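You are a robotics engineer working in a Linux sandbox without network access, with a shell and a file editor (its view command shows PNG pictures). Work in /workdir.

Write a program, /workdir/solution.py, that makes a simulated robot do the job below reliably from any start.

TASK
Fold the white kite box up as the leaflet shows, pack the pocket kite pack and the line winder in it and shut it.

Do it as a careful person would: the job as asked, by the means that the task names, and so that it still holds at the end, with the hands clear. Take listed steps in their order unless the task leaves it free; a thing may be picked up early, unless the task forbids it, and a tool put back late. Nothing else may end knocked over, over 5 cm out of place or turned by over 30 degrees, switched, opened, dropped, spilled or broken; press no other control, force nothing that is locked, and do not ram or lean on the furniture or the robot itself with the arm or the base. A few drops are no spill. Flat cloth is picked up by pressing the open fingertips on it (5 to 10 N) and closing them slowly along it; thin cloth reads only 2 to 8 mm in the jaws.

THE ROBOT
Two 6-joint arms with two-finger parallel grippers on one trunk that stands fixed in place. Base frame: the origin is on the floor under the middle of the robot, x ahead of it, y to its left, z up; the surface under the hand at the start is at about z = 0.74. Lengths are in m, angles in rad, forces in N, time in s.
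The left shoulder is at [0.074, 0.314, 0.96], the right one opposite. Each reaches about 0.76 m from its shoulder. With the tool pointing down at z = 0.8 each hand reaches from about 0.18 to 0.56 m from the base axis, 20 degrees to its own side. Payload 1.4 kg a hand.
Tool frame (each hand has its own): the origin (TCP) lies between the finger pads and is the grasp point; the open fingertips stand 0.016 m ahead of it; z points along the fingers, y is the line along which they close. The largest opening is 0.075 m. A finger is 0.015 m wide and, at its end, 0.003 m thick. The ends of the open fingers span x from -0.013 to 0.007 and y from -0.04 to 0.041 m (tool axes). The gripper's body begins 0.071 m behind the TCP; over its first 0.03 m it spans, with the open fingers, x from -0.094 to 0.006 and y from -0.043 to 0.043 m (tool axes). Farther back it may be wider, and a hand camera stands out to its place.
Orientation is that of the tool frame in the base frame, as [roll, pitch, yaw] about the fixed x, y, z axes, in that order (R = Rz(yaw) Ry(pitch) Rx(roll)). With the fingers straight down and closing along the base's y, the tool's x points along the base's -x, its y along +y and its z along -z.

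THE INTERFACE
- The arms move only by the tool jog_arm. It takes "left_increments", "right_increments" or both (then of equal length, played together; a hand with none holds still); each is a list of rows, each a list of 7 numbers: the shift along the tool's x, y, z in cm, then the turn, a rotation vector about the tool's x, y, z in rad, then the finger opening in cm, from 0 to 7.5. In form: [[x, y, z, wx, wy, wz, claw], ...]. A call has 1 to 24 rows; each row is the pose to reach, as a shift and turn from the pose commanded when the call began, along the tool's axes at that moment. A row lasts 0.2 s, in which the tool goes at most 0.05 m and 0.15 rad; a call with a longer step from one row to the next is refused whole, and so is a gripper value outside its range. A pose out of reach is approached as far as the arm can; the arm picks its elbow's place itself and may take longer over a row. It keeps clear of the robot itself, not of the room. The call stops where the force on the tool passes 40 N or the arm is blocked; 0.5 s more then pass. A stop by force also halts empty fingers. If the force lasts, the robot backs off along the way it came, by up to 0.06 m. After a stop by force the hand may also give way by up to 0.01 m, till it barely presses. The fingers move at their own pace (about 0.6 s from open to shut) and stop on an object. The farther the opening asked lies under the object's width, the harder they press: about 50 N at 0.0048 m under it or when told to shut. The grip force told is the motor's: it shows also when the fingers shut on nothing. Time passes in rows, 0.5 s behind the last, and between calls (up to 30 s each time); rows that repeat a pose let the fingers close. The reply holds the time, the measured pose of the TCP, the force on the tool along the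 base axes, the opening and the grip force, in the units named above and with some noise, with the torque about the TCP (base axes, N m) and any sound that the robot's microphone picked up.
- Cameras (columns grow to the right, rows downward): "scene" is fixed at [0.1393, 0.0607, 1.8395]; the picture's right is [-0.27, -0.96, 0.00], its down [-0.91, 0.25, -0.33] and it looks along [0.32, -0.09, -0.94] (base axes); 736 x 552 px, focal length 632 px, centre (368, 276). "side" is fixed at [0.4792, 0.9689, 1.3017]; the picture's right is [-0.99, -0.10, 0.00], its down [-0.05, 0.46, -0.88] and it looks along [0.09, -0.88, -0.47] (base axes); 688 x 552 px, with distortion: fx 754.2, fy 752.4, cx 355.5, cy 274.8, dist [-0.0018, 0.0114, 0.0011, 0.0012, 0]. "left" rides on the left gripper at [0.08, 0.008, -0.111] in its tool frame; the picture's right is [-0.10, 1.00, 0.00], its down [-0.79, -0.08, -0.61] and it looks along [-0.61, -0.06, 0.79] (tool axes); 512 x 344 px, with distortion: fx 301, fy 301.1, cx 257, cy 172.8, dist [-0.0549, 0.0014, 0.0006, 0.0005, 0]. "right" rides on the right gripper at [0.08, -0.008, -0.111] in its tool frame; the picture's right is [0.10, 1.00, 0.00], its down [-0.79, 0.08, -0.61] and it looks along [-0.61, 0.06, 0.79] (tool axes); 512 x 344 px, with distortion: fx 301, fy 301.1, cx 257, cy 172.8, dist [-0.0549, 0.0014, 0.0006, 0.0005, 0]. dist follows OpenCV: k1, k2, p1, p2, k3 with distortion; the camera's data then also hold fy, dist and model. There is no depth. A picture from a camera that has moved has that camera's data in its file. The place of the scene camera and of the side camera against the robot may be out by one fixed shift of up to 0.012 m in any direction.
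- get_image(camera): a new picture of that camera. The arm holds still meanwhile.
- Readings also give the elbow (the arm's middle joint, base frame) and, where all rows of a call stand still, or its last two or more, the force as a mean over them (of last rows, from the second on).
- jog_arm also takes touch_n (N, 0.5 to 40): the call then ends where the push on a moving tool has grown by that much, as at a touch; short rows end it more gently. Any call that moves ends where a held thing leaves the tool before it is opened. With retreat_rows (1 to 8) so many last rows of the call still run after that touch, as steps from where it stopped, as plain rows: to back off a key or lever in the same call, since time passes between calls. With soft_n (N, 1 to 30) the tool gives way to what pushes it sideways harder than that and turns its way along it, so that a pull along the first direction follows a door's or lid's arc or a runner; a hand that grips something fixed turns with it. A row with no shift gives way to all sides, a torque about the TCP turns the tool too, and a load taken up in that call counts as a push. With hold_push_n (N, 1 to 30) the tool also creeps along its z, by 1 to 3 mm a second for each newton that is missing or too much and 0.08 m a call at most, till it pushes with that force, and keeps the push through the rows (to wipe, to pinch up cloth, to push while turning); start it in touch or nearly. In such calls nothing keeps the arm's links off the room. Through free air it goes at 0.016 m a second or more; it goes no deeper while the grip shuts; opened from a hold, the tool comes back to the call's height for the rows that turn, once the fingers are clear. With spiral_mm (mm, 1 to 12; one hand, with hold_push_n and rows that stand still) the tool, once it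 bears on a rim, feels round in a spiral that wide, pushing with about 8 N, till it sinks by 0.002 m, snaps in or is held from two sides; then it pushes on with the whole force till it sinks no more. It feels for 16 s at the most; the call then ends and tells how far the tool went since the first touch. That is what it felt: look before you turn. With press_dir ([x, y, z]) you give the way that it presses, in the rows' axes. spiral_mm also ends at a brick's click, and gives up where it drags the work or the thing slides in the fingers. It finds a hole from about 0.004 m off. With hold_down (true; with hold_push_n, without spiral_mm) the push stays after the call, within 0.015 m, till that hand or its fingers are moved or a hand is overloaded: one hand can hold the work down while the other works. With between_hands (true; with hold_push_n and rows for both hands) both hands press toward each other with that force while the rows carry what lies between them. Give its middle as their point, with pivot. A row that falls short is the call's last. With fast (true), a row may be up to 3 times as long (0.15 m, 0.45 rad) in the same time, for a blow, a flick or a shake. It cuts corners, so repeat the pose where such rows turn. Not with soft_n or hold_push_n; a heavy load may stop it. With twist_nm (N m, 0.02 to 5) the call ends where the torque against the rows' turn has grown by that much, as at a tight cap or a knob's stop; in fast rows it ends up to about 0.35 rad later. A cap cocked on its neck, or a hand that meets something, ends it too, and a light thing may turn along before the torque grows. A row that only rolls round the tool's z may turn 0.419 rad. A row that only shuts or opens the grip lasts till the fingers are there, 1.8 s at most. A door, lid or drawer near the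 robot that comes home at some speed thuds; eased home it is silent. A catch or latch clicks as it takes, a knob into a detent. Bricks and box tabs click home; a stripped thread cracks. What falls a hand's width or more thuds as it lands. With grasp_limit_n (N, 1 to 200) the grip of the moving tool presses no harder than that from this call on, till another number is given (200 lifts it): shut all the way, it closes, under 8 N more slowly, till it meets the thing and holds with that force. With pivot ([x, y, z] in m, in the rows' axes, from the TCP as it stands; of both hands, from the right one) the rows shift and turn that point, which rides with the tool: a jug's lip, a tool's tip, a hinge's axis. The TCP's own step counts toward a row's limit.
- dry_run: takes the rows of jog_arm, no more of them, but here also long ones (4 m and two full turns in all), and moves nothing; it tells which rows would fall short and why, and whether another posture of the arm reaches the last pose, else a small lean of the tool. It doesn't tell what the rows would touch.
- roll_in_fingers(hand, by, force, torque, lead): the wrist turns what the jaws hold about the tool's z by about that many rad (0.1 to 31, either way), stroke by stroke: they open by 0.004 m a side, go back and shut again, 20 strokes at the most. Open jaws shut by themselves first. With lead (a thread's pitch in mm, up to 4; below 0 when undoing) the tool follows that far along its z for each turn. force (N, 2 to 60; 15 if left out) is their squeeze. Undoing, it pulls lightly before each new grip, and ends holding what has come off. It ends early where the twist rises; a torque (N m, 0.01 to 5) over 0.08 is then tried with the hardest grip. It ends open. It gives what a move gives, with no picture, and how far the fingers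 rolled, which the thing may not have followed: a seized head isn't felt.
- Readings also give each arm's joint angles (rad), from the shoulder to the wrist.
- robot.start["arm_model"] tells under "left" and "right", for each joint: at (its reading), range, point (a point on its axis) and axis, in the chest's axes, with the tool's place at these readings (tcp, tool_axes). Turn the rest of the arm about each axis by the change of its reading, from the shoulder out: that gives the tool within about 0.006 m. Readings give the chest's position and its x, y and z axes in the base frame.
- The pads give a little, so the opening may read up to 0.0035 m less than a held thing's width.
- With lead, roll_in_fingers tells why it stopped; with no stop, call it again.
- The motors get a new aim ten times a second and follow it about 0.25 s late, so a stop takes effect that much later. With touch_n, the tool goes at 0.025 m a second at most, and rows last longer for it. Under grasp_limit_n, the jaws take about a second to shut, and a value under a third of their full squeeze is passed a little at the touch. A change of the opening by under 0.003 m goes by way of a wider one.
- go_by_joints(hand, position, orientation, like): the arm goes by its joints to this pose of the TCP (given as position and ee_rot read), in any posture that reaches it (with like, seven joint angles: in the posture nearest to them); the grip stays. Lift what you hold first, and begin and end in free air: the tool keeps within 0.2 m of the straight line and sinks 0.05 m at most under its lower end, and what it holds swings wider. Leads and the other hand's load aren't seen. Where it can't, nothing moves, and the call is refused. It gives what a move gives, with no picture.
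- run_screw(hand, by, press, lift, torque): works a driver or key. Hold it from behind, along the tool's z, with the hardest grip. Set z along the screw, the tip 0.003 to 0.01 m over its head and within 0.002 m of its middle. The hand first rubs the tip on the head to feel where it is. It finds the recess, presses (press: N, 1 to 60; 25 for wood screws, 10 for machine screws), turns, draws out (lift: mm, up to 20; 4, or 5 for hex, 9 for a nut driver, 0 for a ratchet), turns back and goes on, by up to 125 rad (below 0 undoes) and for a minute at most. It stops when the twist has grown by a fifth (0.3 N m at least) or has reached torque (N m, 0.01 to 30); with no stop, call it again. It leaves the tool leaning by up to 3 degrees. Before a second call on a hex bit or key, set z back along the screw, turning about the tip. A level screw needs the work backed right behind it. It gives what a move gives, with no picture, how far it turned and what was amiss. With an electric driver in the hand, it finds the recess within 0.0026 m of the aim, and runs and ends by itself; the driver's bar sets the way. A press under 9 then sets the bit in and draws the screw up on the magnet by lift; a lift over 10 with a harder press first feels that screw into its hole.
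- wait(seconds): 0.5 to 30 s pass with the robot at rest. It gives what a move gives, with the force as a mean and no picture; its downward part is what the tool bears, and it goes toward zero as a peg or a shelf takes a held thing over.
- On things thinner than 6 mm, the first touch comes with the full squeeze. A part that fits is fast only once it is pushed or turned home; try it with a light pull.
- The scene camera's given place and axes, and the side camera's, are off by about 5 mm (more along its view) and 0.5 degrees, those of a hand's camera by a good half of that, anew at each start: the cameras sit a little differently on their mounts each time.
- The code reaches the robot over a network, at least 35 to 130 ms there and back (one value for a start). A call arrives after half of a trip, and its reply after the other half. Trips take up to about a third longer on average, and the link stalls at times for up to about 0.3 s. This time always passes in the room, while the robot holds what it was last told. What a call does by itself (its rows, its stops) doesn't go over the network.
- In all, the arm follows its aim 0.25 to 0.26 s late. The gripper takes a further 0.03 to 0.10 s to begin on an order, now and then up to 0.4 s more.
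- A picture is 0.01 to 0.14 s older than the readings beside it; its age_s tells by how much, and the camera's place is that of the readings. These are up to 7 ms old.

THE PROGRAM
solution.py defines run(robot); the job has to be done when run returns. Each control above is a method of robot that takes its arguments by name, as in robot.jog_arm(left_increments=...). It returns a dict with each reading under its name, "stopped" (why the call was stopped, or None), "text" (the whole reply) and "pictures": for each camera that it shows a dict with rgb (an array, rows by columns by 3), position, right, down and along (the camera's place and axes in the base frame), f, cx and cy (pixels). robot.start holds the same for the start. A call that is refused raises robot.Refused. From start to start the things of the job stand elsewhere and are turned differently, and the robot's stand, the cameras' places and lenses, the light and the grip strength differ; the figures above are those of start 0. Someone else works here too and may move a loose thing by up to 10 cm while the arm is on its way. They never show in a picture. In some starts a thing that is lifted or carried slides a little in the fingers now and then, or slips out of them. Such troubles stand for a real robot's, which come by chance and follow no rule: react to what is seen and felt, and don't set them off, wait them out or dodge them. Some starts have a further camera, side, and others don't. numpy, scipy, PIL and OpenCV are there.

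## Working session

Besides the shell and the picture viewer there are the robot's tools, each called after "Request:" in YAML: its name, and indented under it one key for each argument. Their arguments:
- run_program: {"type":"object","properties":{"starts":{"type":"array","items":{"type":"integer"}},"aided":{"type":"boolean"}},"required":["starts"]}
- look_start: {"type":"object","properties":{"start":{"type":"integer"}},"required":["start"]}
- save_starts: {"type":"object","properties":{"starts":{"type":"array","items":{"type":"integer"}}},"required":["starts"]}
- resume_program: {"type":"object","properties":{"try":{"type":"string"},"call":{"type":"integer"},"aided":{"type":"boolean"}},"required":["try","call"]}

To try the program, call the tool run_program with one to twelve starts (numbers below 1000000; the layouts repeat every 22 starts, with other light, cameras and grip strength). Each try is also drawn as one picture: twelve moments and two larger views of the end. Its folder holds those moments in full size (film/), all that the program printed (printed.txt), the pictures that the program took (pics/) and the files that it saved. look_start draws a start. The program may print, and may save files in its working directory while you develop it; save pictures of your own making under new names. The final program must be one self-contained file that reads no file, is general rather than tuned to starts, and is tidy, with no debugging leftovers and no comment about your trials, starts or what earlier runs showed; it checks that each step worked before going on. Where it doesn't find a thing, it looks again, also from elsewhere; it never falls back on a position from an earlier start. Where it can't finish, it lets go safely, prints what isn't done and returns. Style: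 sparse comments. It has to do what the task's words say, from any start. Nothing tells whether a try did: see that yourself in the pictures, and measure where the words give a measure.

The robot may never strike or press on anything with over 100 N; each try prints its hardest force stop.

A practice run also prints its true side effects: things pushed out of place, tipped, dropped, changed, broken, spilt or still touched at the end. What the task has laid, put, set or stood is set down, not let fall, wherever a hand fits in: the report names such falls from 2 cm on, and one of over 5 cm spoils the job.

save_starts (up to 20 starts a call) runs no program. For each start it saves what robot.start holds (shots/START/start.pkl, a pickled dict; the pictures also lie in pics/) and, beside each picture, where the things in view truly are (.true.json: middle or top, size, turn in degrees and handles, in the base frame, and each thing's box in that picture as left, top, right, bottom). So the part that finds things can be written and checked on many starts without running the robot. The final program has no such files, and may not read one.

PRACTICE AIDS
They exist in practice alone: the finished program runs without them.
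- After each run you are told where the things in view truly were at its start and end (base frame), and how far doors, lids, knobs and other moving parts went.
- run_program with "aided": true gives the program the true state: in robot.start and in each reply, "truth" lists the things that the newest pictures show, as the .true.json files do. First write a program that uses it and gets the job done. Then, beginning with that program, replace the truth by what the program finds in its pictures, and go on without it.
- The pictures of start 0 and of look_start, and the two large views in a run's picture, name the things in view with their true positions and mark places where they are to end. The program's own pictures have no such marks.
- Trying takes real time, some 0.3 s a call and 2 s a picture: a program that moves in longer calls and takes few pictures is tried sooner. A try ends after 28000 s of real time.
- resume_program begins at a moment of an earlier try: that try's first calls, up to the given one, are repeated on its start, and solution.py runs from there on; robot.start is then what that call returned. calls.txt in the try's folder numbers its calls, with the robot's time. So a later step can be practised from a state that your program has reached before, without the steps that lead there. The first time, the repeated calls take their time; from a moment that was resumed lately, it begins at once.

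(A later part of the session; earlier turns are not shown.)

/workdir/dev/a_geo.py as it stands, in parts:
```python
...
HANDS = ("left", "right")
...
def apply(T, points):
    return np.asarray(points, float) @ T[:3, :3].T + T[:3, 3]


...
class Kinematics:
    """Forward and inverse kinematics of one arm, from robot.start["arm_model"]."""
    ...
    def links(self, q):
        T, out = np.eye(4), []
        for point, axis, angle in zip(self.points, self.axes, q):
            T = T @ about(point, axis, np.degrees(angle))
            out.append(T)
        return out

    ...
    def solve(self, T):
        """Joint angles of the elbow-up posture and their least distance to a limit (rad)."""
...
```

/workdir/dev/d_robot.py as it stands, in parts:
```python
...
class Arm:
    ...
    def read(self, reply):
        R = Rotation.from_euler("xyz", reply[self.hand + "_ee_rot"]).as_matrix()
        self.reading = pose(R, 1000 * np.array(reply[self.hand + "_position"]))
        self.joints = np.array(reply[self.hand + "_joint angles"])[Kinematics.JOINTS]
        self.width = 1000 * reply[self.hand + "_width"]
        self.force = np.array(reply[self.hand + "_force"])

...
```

```bash
cd /workdir && cat dev/a_geo.py dev/b_model.py dev/c_fit.py
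```

```text
import numpy as np
import cv2
from scipy.spatial.transform import Rotation

# Lengths are in mm. Box frame: u along the box, v toward the lid, z up from the table.
HANDS = ("left", "right")
SIDE = {"left": 1, "right": -1}
EX, EY, EZ = np.eye(3)


def vec(*a):
    return np.array(a, float)


def unit(v):
    v = np.asarray(v, float)
    return v / np.linalg.norm(v)


def wrap(a):
    return (a + 180.0) % 360.0 - 180.0


def sind(a):
    return np.sin(np.radians(a))


def cosd(a):
    return np.cos(np.radians(a))


def heading(v):
    return np.degrees(np.arctan2(v[1], v[0]))


def rotvec(v):
    return cv2.Rodrigues(np.asarray(v, float))[0]


def turn(axis, degrees):
    return rotvec(np.asarray(axis, float) * np.radians(degrees))


def log_rot(R):
    return Rotation.from_matrix(R).as_rotvec()


def pose(R=None, p=(0, 0, 0)):
    T = np.eye(4)
    if R is not None:
        T[:3, :3] = R
    T[:3, 3] = p
    return T


def inverse(T):
    return pose(T[:3, :3].T, -T[:3, :3].T @ T[:3, 3])


def apply(T, points):
    return np.asarray(points, float) @ T[:3, :3].T + T[:3, 3]


def about(point, axis, degrees):
    R = turn(axis, degrees)
    return pose(R, point - R @ point)


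def blend(A, B, s):
    R = A[:3, :3] @ rotvec(s * log_rot(A[:3, :3].T @ B[:3, :3]))
    return pose(R, A[:3, 3] + s * (B[:3, 3] - A[:3, 3]))


def frame(z, x):
    z = unit(z)
    x = np.asarray(x, float)
    x = unit(x - z * (x @ z))
    return np.column_stack([x, np.cross(z, x), z])


class Kinematics:
    """Forward and inverse kinematics of one arm, from robot.start["arm_model"]."""
    JOINTS = [0, 1, 3, 4, 5, 6]

    def __init__(self, start, hand):
        model = start["arm_model"][hand]
        chest = 1000 * np.array(start["chest position"])
        self.side = SIDE[hand]
        self.range = np.array(model["range"])[self.JOINTS]
        self.points, self.axes = [], []
        T = np.eye(4)
        for j in self.JOINTS:
            point, axis = 1000 * np.array(model["point"][j]) + chest, unit(model["axis"][j])
            self.points.append(apply(T, point))
            self.axes.append(np.round(T[:3, :3] @ axis))
            T = T @ about(point, axis, -np.degrees(model["at"][j]))
        home = T @ pose(np.array(model["tool_axes"]).T, 1000 * np.array(model["tcp"]) + chest)
        self.home = pose(np.round(home[:3, :3]), home[:3, 3])
        self.wrist = vec(self.points[5][0], self.points[4][1], self.points[4][2])
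        self.wrist_in_tool = apply(inverse(self.home), self.wrist)

    def links(self, q):
        T, out = np.eye(4), []
        for point, axis, angle in zip(self.points, self.axes, q):
            T = T @ about(point, axis, np.degrees(angle))
            out.append(T)
        return out

    def tool(self, q):
        return self.links(q)[-1] @ self.home

    def solve(self, T):
        """Joint angles of the elbow-up posture and their least distance to a limit (rad)."""
        base, shoulder, elbow, pitch = self.points[:4]
        w = apply(T, self.wrist_in_tool) - vec(base[0], base[1], shoulder[2])
        yaw = np.arctan2(w[1], w[0])
        R = rotvec(-yaw * EZ) @ T[:3, :3]
        q5 = np.arccos(np.clip(-self.side * R[1, 2], -1, 1))
        slope = np.arctan2(R[0, 2], R[2, 2]) % (2 * np.pi)
        rest = (rotvec(slope * EY) @ rotvec(q5 * self.axes[4])).T @ R @ self.home[:3, :3].T
        q6 = np.arctan2(rest[0, 2], rest[0, 0])
        upper, fore, last = elbow - shoulder, pitch - elbow, self.wrist[2] - pitch[2]
        r = np.hypot(w[0], w[1]) - (shoulder[0] - base[0]) - last * np.sin(slope)
        h = w[2] - last * np.cos(slope)
        a, b = upper[2], np.hypot(fore[0], fore[2])
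        c = (r * r + h * h - a * a - b * b) / (2 * a * b)
        bend = np.arccos(np.clip(c, -1, 1))
        q2 = np.arctan2(r, h) - np.arctan2(b * np.sin(bend), a + b * np.cos(bend))
        q3 = bend - np.arctan2(fore[0], fore[2])
        q = vec(yaw * self.axes[0][2], q2, q3, slope - q2 - q3, q5, q6)
        stretch = bend - 0.25 if c < 1 else -0.25 - (c - 1)
        return q, min(np.min(q - self.range[:, 0]), np.min(self.range[:, 1] - q), stretch)


class Picture:
    def __init__(self, data):
        self.rgb = np.asarray(data["rgb"], np.uint8)
        R = frame(data["along"], data["right"])
        self.T = pose(R, 1000 * np.array(data["position"]))
        self.f = vec(data["f"], data.get("fy", data["f"]))
        self.centre = vec(data["cx"], data["cy"]) - 0.5
        self.dist = np.array(data.get("dist", np.zeros(5)), float)
        self.size = self.rgb.shape[1::-1]

    def pixels(self, local):
        """Pixels of points given in the camera's own frame."""
        xy = local[..., :2] / np.maximum(local[..., 2:], 1.0)
        k1, k2, p1, p2, k3 = self.dist
        x, y = xy[..., 0], xy[..., 1]
        r2 = np.minimum(x * x + y * y, 2.0)
        gain = 1 + r2 * (k1 + r2 * (k2 + r2 * k3))
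        out = np.stack([x * gain + 2 * p1 * x * y + p2 * (r2 + 2 * x * x),
                        y * gain + p1 * (r2 + 2 * y * y) + 2 * p2 * x * y], -1)
        return out * self.f + self.centre

    def project(self, points, T=None):
        return self.pixels(apply(inverse(self.T if T is None else T), points))

    def rays(self, pixels):
        K = np.array([[self.f[0], 0, self.centre[0]], [0, self.f[1], self.centre[1]], [0, 0, 1]])
        xy = cv2.undistortPoints(np.asarray(pixels, float).reshape(-1, 1, 2), K, self.dist)[:, 0]
        return np.column_stack([xy, np.ones(len(xy))])

    def on_plane(self, pixels, z, T=None):
        T = self.T if T is None else T
        d = self.rays(pixels) @ T[:3, :3].T
        return T[:3, 3] + d * ((z - T[2, 3]) / d[:, 2:])


HALF = 1.5
TABLE = 740.0


def mirrored(half):
    return half + [(-u, v) for u, v in reversed(half)]


def make_panels():
    """name: (parent, point on the crease, crease axis, outline in the flat blank)."""
    notch = [(7.8, -107.5), (11, -115.3)]
    corner = [(76, 225), (76, 254), (74, 263), (69, 271), (62, 275.3), (55, 276.5)]
    panels = {
        "base": (None, None, None, mirrored([(93.3, -56.5), (93.3, 56.5)])),
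        "front": ("base", (0, -56.5), -EX, mirrored([(2, -104.4)] + notch + [(90, -115.3), (90, -56.5)])),
        "back": ("base", (0, 56.5), EX, mirrored([(90, 56.5), (90, 115.4)])),
        "lid": ("back", (0, 115.4), EX, mirrored([(82, 115.4), (82, 225)])),
        "tuck": ("lid", (0, 225), EX, mirrored(corner)),
    }
    ear = [(90, 59.5), (138, 59.5), (141.7, 63), (141.7, 97), (116.5, 111), (90, 113.6)]
    wing = [(82, 117.2), (90, 119), (103, 127.5), (115, 141), (131.3, 165), (131.3, 200), (82, 217)]
    for s in (1, -1):
        for name, parent, u, outline in (
                ("front ear", "front", 90, [(u, -v) for u, v in ear]),
                ("back ear", "back", 90, ear),
                ("wing", "lid", 82, wing),
                ("outer", "base", 93.3, [(93.3, -57.7), (152.3, -57.7), (152.3, 57.7), (93.3, 57.7)]),
                ("top", ("outer", s), 152.3, [(152.3, -54.3), (159.1, -54.3), (159.1, 54.3), (152.3, 54.3)]),
                ("inner", ("top", s), 159.1, [(159.1, -54), (215.5, -50.5), (215.5, 50.5), (159.1, 54)])):
            panels[name, s] = (parent, (s * u, 0), -s * EY, [(s * a, b) for a, b in outline])
    return panels


PANELS = make_panels()
NAMES = list(PANELS)
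OUTLINES = [np.array(PANELS[n][3], float) for n in NAMES]
SLOTS = [np.array([(s * u, t * v) for u, v in ((84, 18), (88.3, 18), (88.3, 41), (84, 41))])
         for s in (1, -1) for t in (1, -1)]


def panel_poses(angles):
    """Pose of each panel's mid-plane in the box frame; points keep their flat (u, v, 0)."""
    out = {"base": pose(None, (0, 0, HALF))}
    for name in NAMES[1:]:
        parent, point, axis, _ = PANELS[name]
        angle = angles.get(name, 0.0)
        out[name] = out[parent] @ about(vec(*point, 0), axis, angle) if angle else out[parent]
    return out


def inside(outline, points):
    a, b = outline, np.roll(outline, -1, 0)
    x, y = points[:, :1], points[:, 1:2]
    dy = np.where(a[:, 1] == b[:, 1], 1e-9, b[:, 1] - a[:, 1])
    cross = ((a[:, 1] > y) != (b[:, 1] > y)) & (x < a[:, 0] + (y - a[:, 1]) * (b[:, 0] - a[:, 0]) / dy)
    return cross.sum(1) % 2 == 1


def make_rim(spacing=3.5):
    """Points along every panel's border: panel, place, outward normal, panel across a crease."""
    rows = []
    for i, outline in list(enumerate(OUTLINES)) + [(0, slot) for slot in SLOTS]:
        hole = outline is not OUTLINES[i]
        for a, b in zip(outline, np.roll(outline, -1, 0)):
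            count = int(np.linalg.norm(b - a) / spacing)
            normal = unit([b[1] - a[1], a[0] - b[0]])
            if inside(outline, np.array([(a + b) / 2 + 0.2 * normal]))[0] != hole:
                normal = -normal
            for k in range(count):
                p = a + (b - a) * (k + 0.5) / count
                across = [j for j, o in enumerate(OUTLINES) if j != i and inside(o, np.array([p + 0.3 * normal]))[0]]
                rows.append((i, *p, *normal, across[0] if across else -1, hole))
    rows = np.array(rows)
    flat = np.zeros((len(rows), 1))
    return (rows[:, 0].astype(int), np.hstack([rows[:, 1:3], flat]), np.hstack([rows[:, 3:5], flat]),
            rows[:, 5].astype(int), rows[:, 6] > 0)


RIM_PANEL, RIM_POINT, RIM_NORMAL, RIM_ACROSS, RIM_SLOT = make_rim()


def first_hit(poses, origin, points):
    """Panel that each ray from origin through points meets first, and where (1 = at the point)."""
    reach, which = np.full(len(points), np.inf), np.full(len(points), -1)
    for i, T in enumerate(poses):
        back = inverse(T)
        o = apply(back, origin)
        d = apply(back, points) - o
        t = (np.sign(o[2]) * HALF - o[2]) / np.where(np.abs(d[:, 2]) < 1e-6, 1e-6, d[:, 2])
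        hit = (t > 0) & (t < reach) & inside(OUTLINES[i], o[:2] + t[:, None] * d[:, :2])
        reach[hit], which[hit] = t[hit], i
    return which, reach


def cuboid(xs, ys, zs):
    return np.array([(x, y, z) for x in xs for y in ys for z in zs], float)


def gripper_hulls(width):
    """Convex parts of the gripper in the tool frame."""
    tip, knee = cuboid((-7, 8), (0, 3), (15,)), cuboid((-30, 9), (0, 7.5), (-20,))
    bulge, root = cuboid((-58, 9), (0, 24), (-57,)), cuboid((-94, 9), (0, 24), (-76,))
    hulls = [cuboid((-94, 7), (-45, 45), (-70, -100))]
    for s in (1, -1):
        for part in ((tip, knee), (knee, bulge), (bulge, root)):
            hulls.append((np.vstack(part) + vec(0, width / 2, 0)) * vec(1, s, 1))
    return hulls


def sample(image, pixels):
    shape = pixels.shape[:-1]
    grid = pixels.reshape(shape[0], -1, 2).astype(np.float32)
    return cv2.remap(image, grid, None, cv2.INTER_LINEAR, borderMode=cv2.BORDER_REPLICATE).reshape(shape)


def paint_hull(mask, picture, local):
    local = local[local[:, 2] > 15]
    if len(local) > 2:
        px = np.clip(picture.pixels(local), -3000, 3000).astype(np.int32)
        cv2.fillConvexPoly(mask, cv2.convexHull(px), 1)


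def colour_maps(picture):
    """Adds the maps that the fits use: brightness, and card (+1) against wood (-1)."""
    rgb = cv2.GaussianBlur(picture.rgb.astype(np.float32), (0, 0), 0.7)
    r, g, b = cv2.split(rgb)
    ratio = (b + 2) / (r + 2)
    bright = b > 0.45 * np.percentile(b, 97)
    picture.blue = np.log(b + 25)
    picture.wood = (ratio < 0.66) & (g > 0.5 * r) & (g < 0.93 * r) & (g > b * 1.15) & (r > 45)
    picture.card = (ratio > 0.72) & (np.abs(g - (r + b) / 2) < 0.08 * g) & bright
    picture.hidden = np.zeros(b.shape, np.uint8)
```

```bash
cd /workdir && cat dev/d_robot.py dev/x_dev.py dev/e1.py dev/sheet.py
```

```text
FINGERTIP = 15.0
SAG = np.radians([0, 0.04, 0.22, 0.6, 0.7, 0])


class Trouble(Exception):
    pass


class Arm:
    """One arm: its command, its readings and the errors between readings and true pose."""

    def __init__(self, start, hand):
        self.hand, self.side = hand, SIDE[hand]
        self.kin = Kinematics(start, hand)
        self.offsets = np.zeros(6)
        self.mount = np.eye(4)
        self.read(start)
        self.command, self.aim, self.opening = self.reading, self.reading, self.width

    def read(self, reply):
        R = Rotation.from_euler("xyz", reply[self.hand + "_ee_rot"]).as_matrix()
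        self.reading = pose(R, 1000 * np.array(reply[self.hand + "_position"]))
        self.joints = np.array(reply[self.hand + "_joint angles"])[Kinematics.JOINTS]
        self.width = 1000 * reply[self.hand + "_width"]
        self.force = np.array(reply[self.hand + "_force"])

    def sag(self, q):
        kin, links = self.kin, self.kin.links(q)
        masses = ((1, 1.47, (kin.points[1] + kin.points[2]) / 2), (2, 0.98, (kin.points[2] + kin.points[3]) / 2),
                  (3, 0.47, kin.wrist - vec(20, 0, 20)), (4, 0.4, kin.wrist), (5, 0.7, apply(kin.home, (-40, 0, -90))))
        torque = np.zeros(6)
        for j in range(1, 5):
            moment = sum(m * (apply(links[i], c) - apply(links[j], kin.points[j])) for i, m, c in masses if i >= j)
            axis = links[j][:3, :3] @ kin.axes[j]
            torque[j] = 0.00981 * (axis[1] * moment[0] - axis[0] * moment[1])
        return SAG * torque

    def correction(self, q, offsets=None):
        errors = self.sag(q) + (self.offsets if offsets is None else offsets)
        return self.kin.tool(q + errors) @ inverse(self.kin.tool(q))

    @property
    def pose(self):
        return self.correction(self.joints) @ self.reading

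    def joints_for(self, T):
        q = self.kin.solve(T)[0]
        return q - self.offsets - self.sag(q)

    def margin(self, T):
        return self.kin.solve(self.kin.tool(self.joints_for(T)))[1] if self.kin.solve(T)[1] > -0.05 else self.kin.solve(T)[1]

    def command_for(self, T):
        return self.kin.tool(self.joints_for(T))


class Rig:
    """Moves the hands along true poses."""

    def __init__(self, robot):
        self.robot = robot
        self.arms = {hand: Arm(robot.start, hand) for hand in HANDS}
        self.clicks = 0

    def note(self, reply):
        for arm in self.arms.values():
            arm.read(reply)
        self.reply = reply
        self.clicks += reply["text"].count("click")
        return reply

    def swing(self, arm, T):
        command = arm.command_for(T)
        angles = Rotation.from_matrix(command[:3, :3]).as_euler("xyz")
        self.note(self.robot.go_by_joints(hand=arm.hand, position=(command[:3, 3] / 1000).tolist(),
                                          orientation=angles.tolist()))
        arm.command, arm.aim = command, T

    def move(self, paths, speed=100.0, rest=0, **options):
        """paths: {arm: [pose or (pose, opening), ...]}, played together. speed is in mm/s."""
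        rows = {arm: [] for arm in paths}
        now = {arm: (arm.aim, arm.opening) for arm in paths}
        for i in range(max(len(path) for path in paths.values())):
            goal, count = {}, 1
            for arm, path in paths.items():
                step = path[min(i, len(path) - 1)]
                T, opening = step if isinstance(step, tuple) else (step, now[arm][1])
                goal[arm] = (now[arm][0] if T is None else T, opening)
                D = inverse(now[arm][0]) @ goal[arm][0]
                count = max(count, np.linalg.norm(D[:3, 3]) / (0.2 * speed),
                            np.linalg.norm(log_rot(D[:3, :3])) / min(0.13, 0.04 + speed / 1000))
            count = int(np.ceil(count - 1e-3))
            for arm in paths:
                (A, a), (B, b) = now[arm], goal[arm]
                rows[arm] += [(blend(A, B, k / count), a + (b - a) * k / count) for k in range(1, count + 1)]
            now = goal
        for arm in paths:
            rows[arm] += rows[arm][-1:] * rest
            worst = min(arm.margin(T) for T, _ in rows[arm])
            if worst < 0:
                print("out of reach", arm.hand, round(worst, 2))
        return self.play(rows, **options)

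    def play(self, rows, **options):
        for first in range(0, len(next(iter(rows.values()))), 24):
            call, ends = dict(options), {}
            for arm, path in rows.items():
                back, call[arm.hand + "_increments"] = inverse(arm.command), []
                for T, opening in path[first:first + 24]:
                    ends[arm] = (arm.command_for(T), T, opening)
                    D = back @ ends[arm][0]
                    row = [*(D[:3, 3] / 10), *log_rot(D[:3, :3]), np.clip(opening, 0, 75) / 10]
                    call[arm.hand + "_increments"].append([float(x) for x in row])
            reply = self.note(self.robot.jog_arm(**call))
            for arm in rows:
                arm.command, arm.aim, arm.opening = ends[arm]
            if reply["stopped"] or "out of reach" in reply["text"]:
                for arm in rows:
                    arm.command, arm.aim = arm.reading, arm.pose
                return False
        return True

import pickle, os
np.set_printoptions(precision=1,suppress=True,linewidth=160)
_note=Rig.note
def note(self,reply):
    ex=[l[:230] for l in reply['text'].split('\n') if l and not l.startswith(('left_','right_','time','chest','stops so','left joints','right joints'))]
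    if ex: print('  NOTE',ex)
    return _note(self,reply)
Rig.note=note
def short(n):
    return ''.join(w[0] for w in n.split()[3:]).replace('llw','lwg').replace('rlw','rwg')
def snap(rig,*cams,tag=''):
    ang={}
    for c in cams:
        r=rig.robot.get_image(camera=c)
        t=r.get('truth') or []
        ang.update({short(x['name']):round(x['now']) for x in t if 'now' in x and abs(x['now'])>1.5})
    b=[x for x in t if x['name']=='white kite box']
    print('  ',tag,' '.join(f'{k}={v}' for k,v in sorted(ang.items())),*[(round(x['centre'][0]*1000),round(x['centre'][1]*1000),round(x['centre'][2]*1000-741.5),x['yaw'],x['tilt']) for x in b])
    if b: return pose(turn(EZ,b[0]['yaw']),(b[0]['centre'][0]*1000,b[0]['centre'][1]*1000,740))
def show(arm,B,tag=''):
    t=lambda T: apply(inverse(B)@T,(0,0,FINGERTIP))
    print(tag,arm.hand[0],'tip',t(arm.pose),'aim',t(arm.aim),'F',B[:3,:3].T@arm.force,'w',round(arm.width,1))
CAL={11:{'left':[-1.66,-.88,-.51,-.1,-2.75,2.38],'right':[.06,.5,-2.6,1.7,1.87,-4.4]},17:{'left':[.1,-.75,-.54,-.84,.46,.24],'right':[.15,.2,-1.7,.9,1.9,.82]}}
LOG=[]
_play=Rig.play
def play(self,rows,**o):
    before={a:a.joints.copy() for a in rows}
    ok=_play(self,rows,**o)
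    if ok:
        for a in rows: LOG.append((a.hand,a.command,a.reading,a.joints,before[a],a.force,np.array(self.reply[a.hand+'_ft_torque'])))
        pickle.dump(LOG,open('log.pkl','wb'))
    return ok
Rig.play=play
def run(robot):
    rig=Rig(robot); L,R=rig.arms['left'],rig.arms['right']
    for a in (L,R): a.offsets=np.radians(CAL[11][a.hand])
    B=pose(turn(EZ,-87.7),(427,127,740))
    def at(p,Rm,y=0): return B@pose(Rm,vec(*p)-Rm@vec(0,y,FINGERTIP))
    RR=frame([-0.45,0.2,-1],[1,-1,0])
    rig.swing(R,at((75,-10,60),RR))
    rig.move({R:[(at((75,-10,10),RR),0)]}); rig.move({R:[at((75,-10,-30),RR)]},speed=25); show(R,B)
    RL=frame([0.1,0,-1],[0,-1,0])
    T=lambda u,z:(at((u,-82,z),RL),0)
    rig.swing(L,T(-155,50)[0])
    rig.move({L:[T(-155,10)]})
    rig.move({L:[T(-155,-6),T(-120,-5)]},speed=20); show(L,B)
    rig.move({L:[T(-120,20)]},speed=20); show(L,B); snap(rig,'left')
    rig.move({L:[T(-115,33),T(-105,38)]},speed=20); show(L,B); snap(rig,'left',tag='lifted')
    for u,z in ((-105,30),(-90,30),(-70,30),(-55,20),(-50,0)):
        rig.move({L:[T(min(u,-70),30),T(u,z)]},speed=25,rest=1)
        snap(rig,'left',tag='pushed')
        rig.move({L:[T(min(u,-70),30),T(-140,15)]},speed=50,rest=3)
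        snap(rig,'left',tag='released')
    robot.wait(seconds=20)
    snap(rig,'left',tag='later')
import sys,glob,cv2,numpy as np,os
# usage: sheet.py RUN pattern [cols] [width] [crop l t r b]
run=sys.argv[1]
if run=='last': run=sorted(glob.glob('/workdir/runs/*'),key=lambda p:int(os.path.basename(p).split('_')[0]))[-1]
else: run=glob.glob(f'/workdir/runs/{int(run):03d}_*')[0]
fs=[]
for pat in sys.argv[2].split(','): fs+=glob.glob(f'{run}/pics/{pat}.png')
fs=sorted(set(fs),key=lambda f:int(os.path.basename(f).split('_')[0]))
cols=int(sys.argv[3]) if len(sys.argv)>3 else 3
W=int(sys.argv[4]) if len(sys.argv)>4 else 512
crop=list(map(int,sys.argv[5:9]))
ims=[]
for f in fs:
    im=cv2.imread(f)
    if crop and ('scene' in f or 'side' in f): im=im[crop[1]:crop[3],crop[0]:crop[2]]
    im=cv2.resize(im,(W,int(W*im.shape[0]/im.shape[1])),interpolation=cv2.INTER_AREA if W<im.shape[1] else cv2.INTER_CUBIC)
    cv2.putText(im,os.path.basename(f)[:-4],(4,16),0,.55,(0,0,255),2); ims.append(im)
H=max(i.shape[0] for i in ims)
ims=[np.pad(i,((0,H-i.shape[0]),(0,0),(0,0))) for i in ims]
while len(ims)%cols: ims.append(ims[0]*0)
cv2.imwrite('/workdir/v/a.png',np.vstack([np.hstack(ims[i:i+cols]) for i in range(0,len(ims),cols)]))
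print(run,len(fs))
```

```bash
cd /workdir && python3 dev/sheet.py 14 '*' 4 400 && cat runs/014_start11/printed.txt | head -60; ls runs/014_start11 runs/014_start11/film
```

```text
/workdir/runs/014_start11 17
 r tip [69.7 -7.   4.8] aim [ 75. -10. -30.] F [ 5.2 -5.7 13.7] w 0.0
 l tip [-141.6  -79.5    1.7] aim [-120.  -82.   -5.] F [-6.7 -4.4  6.7] w 0.0
 l tip [-139.4  -83.9   13.3] aim [-120.  -82.   20.] F [-5.   0.9 -3.4] w 0.0
    lfe=12 (428, 128, 0, -86.0, 0)
 l tip [-128.6  -83.8   35.4] aim [-105.  -82.   38.] F [-8.  -2.   1.1] w 0.0
   lifted lfe=39 (428, 128, 0, -86.0, 0)
   pushed lfe=39 (428, 128, 0, -86.0, 0)
   released lfe=18 (428, 129, 0, -86.0, 0)
   pushed lfe=30 (427, 126, 0, -81.0, 0)
   released lfe=18 (428, 126, 0, -82.0, 0)
   pushed lfe=33 (426, 121, 0, -74.0, 0)
   released lfe=18 (426, 121, 0, -74.0, 0)
   pushed lfe=18 (426, 121, 0, -74.0, 0)
   released lfe=18 (426, 121, 0, -74.0, 0)
   pushed lfe=18 (426, 121, 0, -74.0, 0)
   released lfe=17 (426, 121, 0, -74.0, 0)
   later lfe=17 (426, 122, 0, -74.0, 0)
runs/014_start11:
calls.txt
film
film.png
log.pkl
pics
printed.txt
solution.py

runs/014_start11/film:
00_0s.png
01_5s.png
02_11s.png
03_11s.png
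04_17s.png
05_23s.png
06_30s.png
07_38s.png
08_47s.png
09_47s.png
10_72s.png
11_72s.png
```

View /workdir/v/a.png

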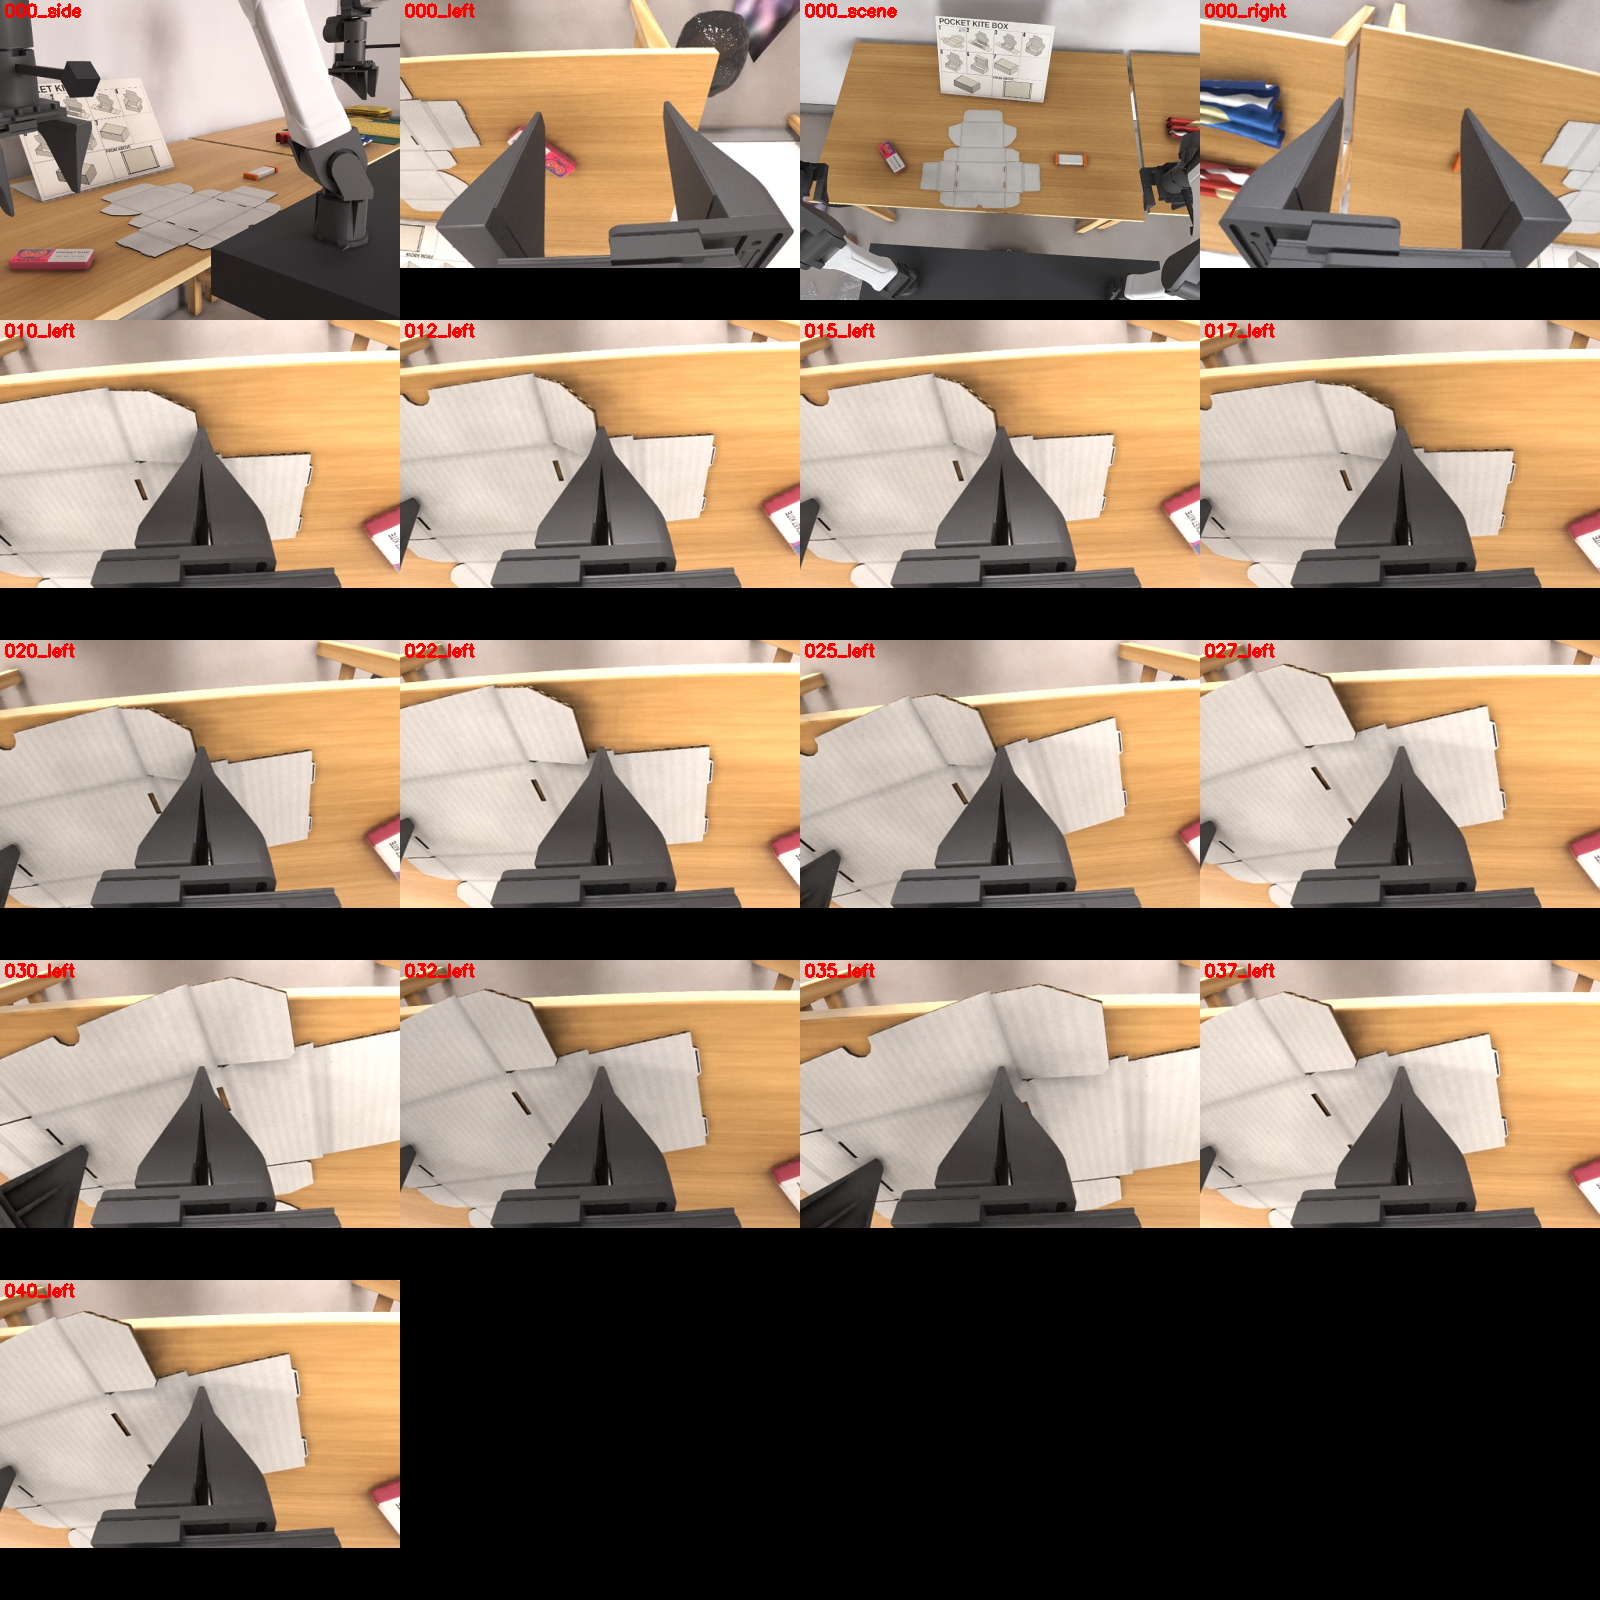

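View /workdir/start0/pics/000_scene.png

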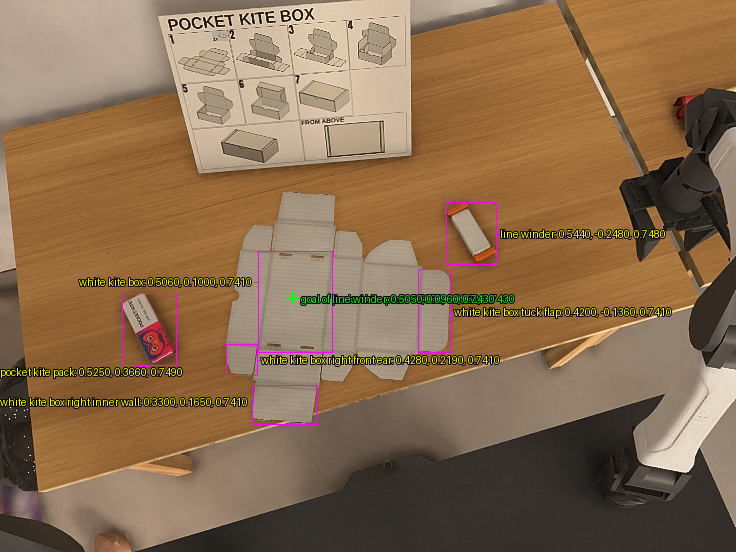

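View /workdir/start0/pics/000_side.png

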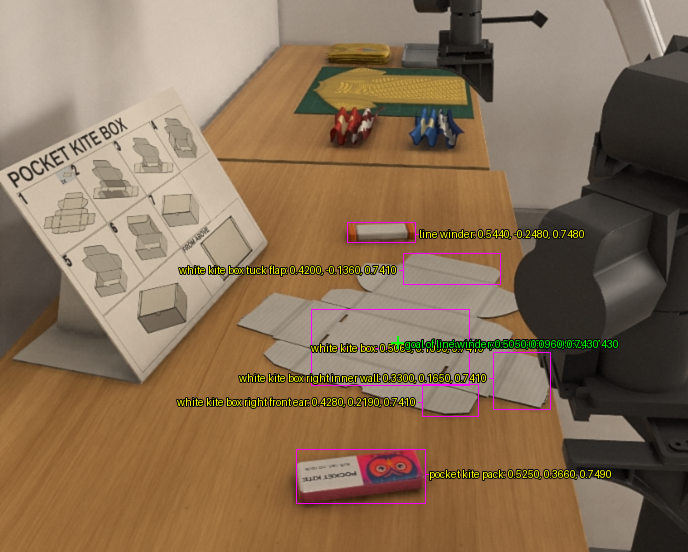

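```bash
cd /workdir && for r in 011 012 013; do echo == $r; cut -c1-170 runs/${r}_start11/printed.txt | head -24; done; sed -n '/^def run/,$p' runs/013_start11/solution.py; cat runs/014_start11/calls.txt | head -20 | cut -c1-200
```

```text
== 011
 r tip [64.6 27.9  3.8] aim [ 70.  25. -35.] F [ 7.1 -9.3 13.2] w 0.0
 l tip [ -51.9 -101.8    3.8] aim [-50.  -70.4  -4.1] F [  1.1 -12.8  14.9] w 39.8
     (431, 130, 0, -88.0, 0)
 l tip [-51.2 -80.9  17.7] aim [-50.  -70.4  23.9] F [ 1.1 -0.2 -1.9] w 40.1
     (431, 130, 0, -88.0, 0)
 l tip [-48.9 -59.4  41.5] aim [-50.  -55.4  45.9] F [ 0.5 -1.4 -2.4] w 40.1
   lifted  (431, 130, 0, -88.0, 0)
 l tip [-50.7 -43.4  40.2] aim [-50.  -40.4  38.9] F [-1.  -4.3  0.6] w 40.1
   pushed  (431, 130, 0, -88.0, 0)
   released  (431, 130, 0, -88.0, 0)
 l tip [-49.5 -45.2  37.5] aim [-50. -45.  35.] F [-0.5 -3.1  0.2] w 0.0
   pushed  (432, 130, 0, -88.0, 0)
   released  (432, 131, 0, -88.0, 0)
 l tip [-49.4 -25.2  27.5] aim [-50. -25.  25.] F [-2.3 -3.5  0.3] w 0.0
   pushed  (432, 131, 0, -88.0, 0)
   released  (432, 131, 0, -88.0, 0)
 l tip [-51.6 -22.8   6.4] aim [-50. -15.   0.] F [-2.4 -6.3  5.7] w 0.0
   pushed  (432, 131, 0, -88.0, 0)
   released  (432, 131, 0, -88.0, 0)
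   later  (433, 132, 0, -88.0, 0)
== 012
 l tip [ 3.5 31.9  5.2] aim [  0.  30. -12.] F [-0.2 -0.9  5.8] w 74.9
out of reach left -0.02
 l tip [-9.9 30.1  5.9] aim [  0.  30. -12.] F [-7.2 -8.2  3.8] w 74.9
out of reach left -0.28
     (439, 81, 0, -86.0, 0)
Traceback (most recent call last):
  File "solution.py", line 462, in run
    rig.swing(R,at((70,25,60),RR))
    ~~~~~~~~~^^^^^^^^^^^^^^^^^^^^^
  File "solution.py", line 378, in swing
    self.note(self.robot.go_by_joints(hand=arm.hand, position=(command[:3, 3] / 1000).tolist(),
              ~~~~~~~~~~~~~~~~~~~~~~~^^^^^^^^^^^^^^^^^^^^^^^^^^^^^^^^^^^^^^^^^^^^^^^^^^^^^^^^^^
Refused: it found no way there; nothing moved
== 013
 l tip [3.7 1.7 4.8] aim [  0.   0. -20.] F [-0.2 -1.9  9.9] w 74.9
 l tip [-18.6  -9.2   6.3] aim [  0.   0. -20.] F [-7.  -4.8  9.4] w 74.6
     (440, 91, 0, -86.0, 0)
 r tip [65.2 30.6  4.6] aim [ 70.  25. -25.] F [ 3.5 -5.   9.4] w 0.0
 l tip [ -50.2 -103.5    4.9] aim [-50.  -70.4  -4.1] F [ -1.6 -10.6  13.8] w 40.6
     (443, 94, 0, -85.0, 0)
 l tip [-50.5 -76.4  17.9] aim [-50.  -70.4  23.9] F [-0.4 -0.8 -3.1] w 40.1
     (448, 97, 0, -88.0, 0)
  NOTE ['left hand out of reach, approached as far as the arm can: row 6 (row 6: the arm would meet the other arm; short by 0.003 m and 0.0 rad)']
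 l tip [-49.7 -67.6  34.3] aim [-50.  -55.4  45.9] F [-0.1 -1.1 -1.5] w 40.1
   lifted  (448, 97, 0, -88.0, 0)
  NOTE ['left hand out of reach, approached as far as the arm can: row 1 (row 1: the arm would meet the other arm; short by 0.003 m and 0.0 rad)']
 l tip [-49.7 -67.4  34.4] aim [-50.  -40.4  38.9] F [-0.1 -0.1 -2.9] w 40.1
   pushed  (448, 97, 0, -88.0, 0)
  NOTE ['left hand out of reach, approached as far as the arm can: row 1 (row 1: the arm would meet the other arm; short by 0.008 m and 0.0 rad)']
   released  (448, 97, 0, -88.0, 0)
 l tip [ -58.7 -143.9  -31.6] aim [-50. -45.  35.] F [  0.2 -19.7   3.2] w 0.0
   pushed  (448, 97, 0, -88.0, 0)
   released  (448, 97, 0, -88.0, 0)
 l tip [ -61.3 -145.6  -30.5] aim [-50. -25.  25.] F [  0.4 -22.8  12.5] w 0.0
   pushed  (449, 97, 0, -88.0, 0)
   released  (449, 97, 0, -88.0, 0)
  NOTE ['left hand out of reach, approached as far as the arm can: row 23 (row 23: the arm would meet the other arm; short by 0.004 m and 0.0 rad)']
 l tip [ -62.3 -147.5  -31.4] aim [-50. -15.   0.] F [ -0.1 -25.   27.5] w 0.0
def run(robot):
    rig=Rig(robot); L,R=rig.arms['left'],rig.arms['right']
    for a in (L,R): a.offsets=np.radians(CAL[11][a.hand])
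    B=pose(turn(EZ,-87.7),(427,127,740))
    def at(p,Rm,y=0): return B@pose(Rm,vec(*p)-Rm@vec(0,y,FINGERTIP))
    RD=frame([0,0,-1],[-.3,-1,0])
    rig.swing(L,at((0,0,60),RD))
    rig.move({L:[(at((0,0,10),RD),75)]}); rig.move({L:[at((0,0,-20),RD)]},speed=25); show(L,B)
    B=pose(turn(EZ,-90),(455,60,740))
    rig.move({L:[at((0,0,-20),RD)]},speed=40); show(L,B)
    rig.move({L:[at((0,0,60),RD),at((-220,-30,100),RD)]})
    B=snap(rig,'scene')
    RR=frame([-0.4,0.3,-1],[1,-1,0])
    rig.swing(R,at((70,25,60),RR))
    rig.move({R:[(at((70,25,10),RR),0)]}); rig.move({R:[at((70,25,-25),RR)]},speed=25); show(R,B)
    RL=frame([0,0.2,-1],[-1,0,0])
    T=lambda v,z:(at((-50,v,z),RL,-20),40)
    rig.swing(L,T(-128,50)[0])
    rig.move({L:[T(-128,10)]})
    rig.move({L:[T(-128,-9),T(-90,-8)]},speed=20); show(L,B); snap(rig,'left')
    rig.move({L:[T(-90,20)]},speed=20); show(L,B); snap(rig,'left')
    rig.move({L:[T(-85,35),T(-75,42)]},speed=20); show(L,B); snap(rig,'left',tag='lifted')
    rig.move({L:[T(-60,35)]},speed=25,rest=1); show(L,B); snap(rig,'left',tag='pushed')
    rig.move({L:[T(-65,90)]},speed=40,rest=3); snap(rig,'left',tag='released')
    T=lambda v,z:(at((-50,v,z),RL),0)
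    rig.move({L:[T(-125,90),T(-125,10),T(-100,15)]})
    for v,z in ((-45,35),(-25,25),(-15,0)):
        rig.move({L:[T(-60,35),T(v,z)]},speed=25,rest=1); show(L,B)
        snap(rig,'left',tag='pushed')
        rig.move({L:[T(-60,35),T(-110,20)]},speed=50,rest=3)
        snap(rig,'left',tag='released')
    robot.wait(seconds=20)
    snap(rig,'left',tag='later')
1 1.5 s go_by_joints
2 2.8 s jog_arm
3 5.0 s jog_arm
4 6.5 s go_by_joints
5 7.6 s jog_arm
6 10.9 s jog_arm
7 13.0 s jog_arm
8 13.1 s get_image
9 15.2 s jog_arm
10 15.4 s get_image
11 16.9 s jog_arm
12 17.0 s get_image
13 19.3 s jog_arm
14 19.5 s get_image
15 22.8 s jog_arm
16 22.9 s get_image
17 25.6 s jog_arm
18 25.8 s get_image
19 29.8 s jog_arm
20 30.0 s get_image
```

```bash
cd /workdir && cat > dev/t_stiff.py <<'E'
import sys,pickle,glob
exec(open('dev/a_geo.py').read())
np.set_printoptions(precision=2,suppress=True,linewidth=160)
st=pickle.load(open('shots/11/start.pkl','rb'))
K={h:Kinematics(st,h) for h in HANDS}
def jac(k,q):
    L=k.links(q); p=(L[-1]@k.home)[:3,3]; J=np.zeros((6,6))
    for j in range(6):
        a=L[j][:3,:3]@k.axes[j]; o=apply(L[j],k.points[j])
        J[:3,j]=np.cross(a,(p-o)/1000); J[3:,j]=a
    return J
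E=[];Tq=[]
for f in sys.argv[1:]:
  for h,c,r,q,q0,F,M in pickle.load(open(f,'rb')):
    qc=K[h].solve(c)[0]; qr=K[h].solve(r)[0]
    tau=jac(K[h],q).T@np.r_[F,M]
    E.append(np.degrees(qr-qc)); Tq.append(tau)
    print(h[0],'err',E[-1],'tau',tau,'dq',np.degrees(q-q0).round(0))
E=np.array(E);Tq=np.array(Tq)
for j in range(6):
    print(j,np.polyfit(np.radians(E[:,j]),Tq[:,j],1),np.corrcoef(E[:,j],Tq[:,j])[0,1])
E
python3 dev/t_stiff.py runs/014_start11/log.pkl
```

```text
r err [ 0.22 -0.98 -0.25  0.49  0.15 -0.06] tau [-0.29 -1.12 -0.91 -0.3   0.04 -0.06] dq [-0.  5.  2. -8.  0.  0.]
r err [ 0.1  -4.14 -0.81  3.69 -0.45  0.09] tau [ 0.04 -4.91 -0.82  1.08 -0.45  0.14] dq [-0.  2.  0. -3. -1.  0.]
l err [-0.2  -0.69 -0.41  0.43  0.1  -0.06] tau [ 0.11 -0.43 -0.14  0.15 -0.05  0.03] dq [ 0.  6.  3. -8.  0.  0.]
l err [-1.2  -1.49 -0.06  1.57  4.68 -1.6 ] tau [-1.63 -0.77  1.39  1.47  0.9  -0.32] dq [ 5.  2.  0. -2.  5.  5.]
l err [-0.89  0.95  0.37 -0.21  4.41 -1.  ] tau [-1.39  0.77  0.31 -0.27  1.02 -0.23] dq [ 0. -2. -1.  3. -0.  1.]
l err [-1.48  0.22  0.29  0.87  4.53 -1.72] tau [-2.04  0.17  1.14  0.76  1.16 -0.39] dq [ 2. -3. -2.  5.  0.  2.]
l err [-1.39 -0.94 -0.2   2.45  4.65 -1.62] tau [-1.75 -1.04 -0.05  0.59  1.01 -0.32] dq [ 0.  0.  0. -0.  0.  0.]
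l err [ 0.34 -0.73  0.18  0.4   1.01  0.36] tau [ 0.17 -0.06  0.34  0.38 -0.06  0.06] dq [-4.  2.  2. -5. -4. -4.]
l err [-1.58  0.41  0.57  3.08  6.5  -1.99] tau [-1.91  0.05  0.84  0.58  1.32 -0.33] dq [ 7. -0. -2.  6.  6.  6.]
l err [ 0.33 -0.7  -0.1   0.05  0.64  0.35] tau [ 0.5  -0.53 -0.62 -0.16 -0.27  0.16] dq [-7.  0.  2. -6. -6. -6.]
l err [-1.55 -0.26  0.8   4.54  6.55 -2.2 ] tau [-1.93  0.25  1.7   1.28  1.44 -0.39] dq [10.  0. -3.  8.  6.  9.]
l err [ 0.18 -0.68 -0.31  0.52  0.51  0.49] tau [ 0.24 -0.4  -0.37 -0.03 -0.13  0.1 ] dq [-10.   0.   3.  -7.  -6.  -9.]
l err [-0.12 -0.49  0.19  0.74  0.01 -0.32] tau [ 0.04  0.08  0.75  0.61  0.   -0.09] dq [14.  2. -5.  2. -0. 14.]
l err [ 0.22 -0.   -0.21  0.24  0.25  0.52] tau [ 0.19 -0.34 -0.44 -0.14 -0.09  0.11] dq [-14.  -1.   5.  -2.   0. -14.]
l err [-0.38 -1.17  0.44  0.93 -0.04 -0.52] tau [-0.56 -0.59  0.99  1.06  0.21 -0.16] dq [15.  4. -4. -1.  0. 14.]
l err [ 0.09 -0.03  0.05  0.12  0.25  0.4 ] tau [ 0.2   0.18  0.21  0.05 -0.08  0.07] dq [-15.  -4.   4.   1.   0. -14.]
0 [71.2  -0.06] 0.9748969526861748
1 [61.25  0.17] 0.942930434874568
2 [89.91  0.22] 0.7964451954152924
3 [16.22  0.09] 0.7034582098328988
4 [13.79 -0.13] 0.9664099143597179
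5 [11.6   0.01] 0.96856042439558
```

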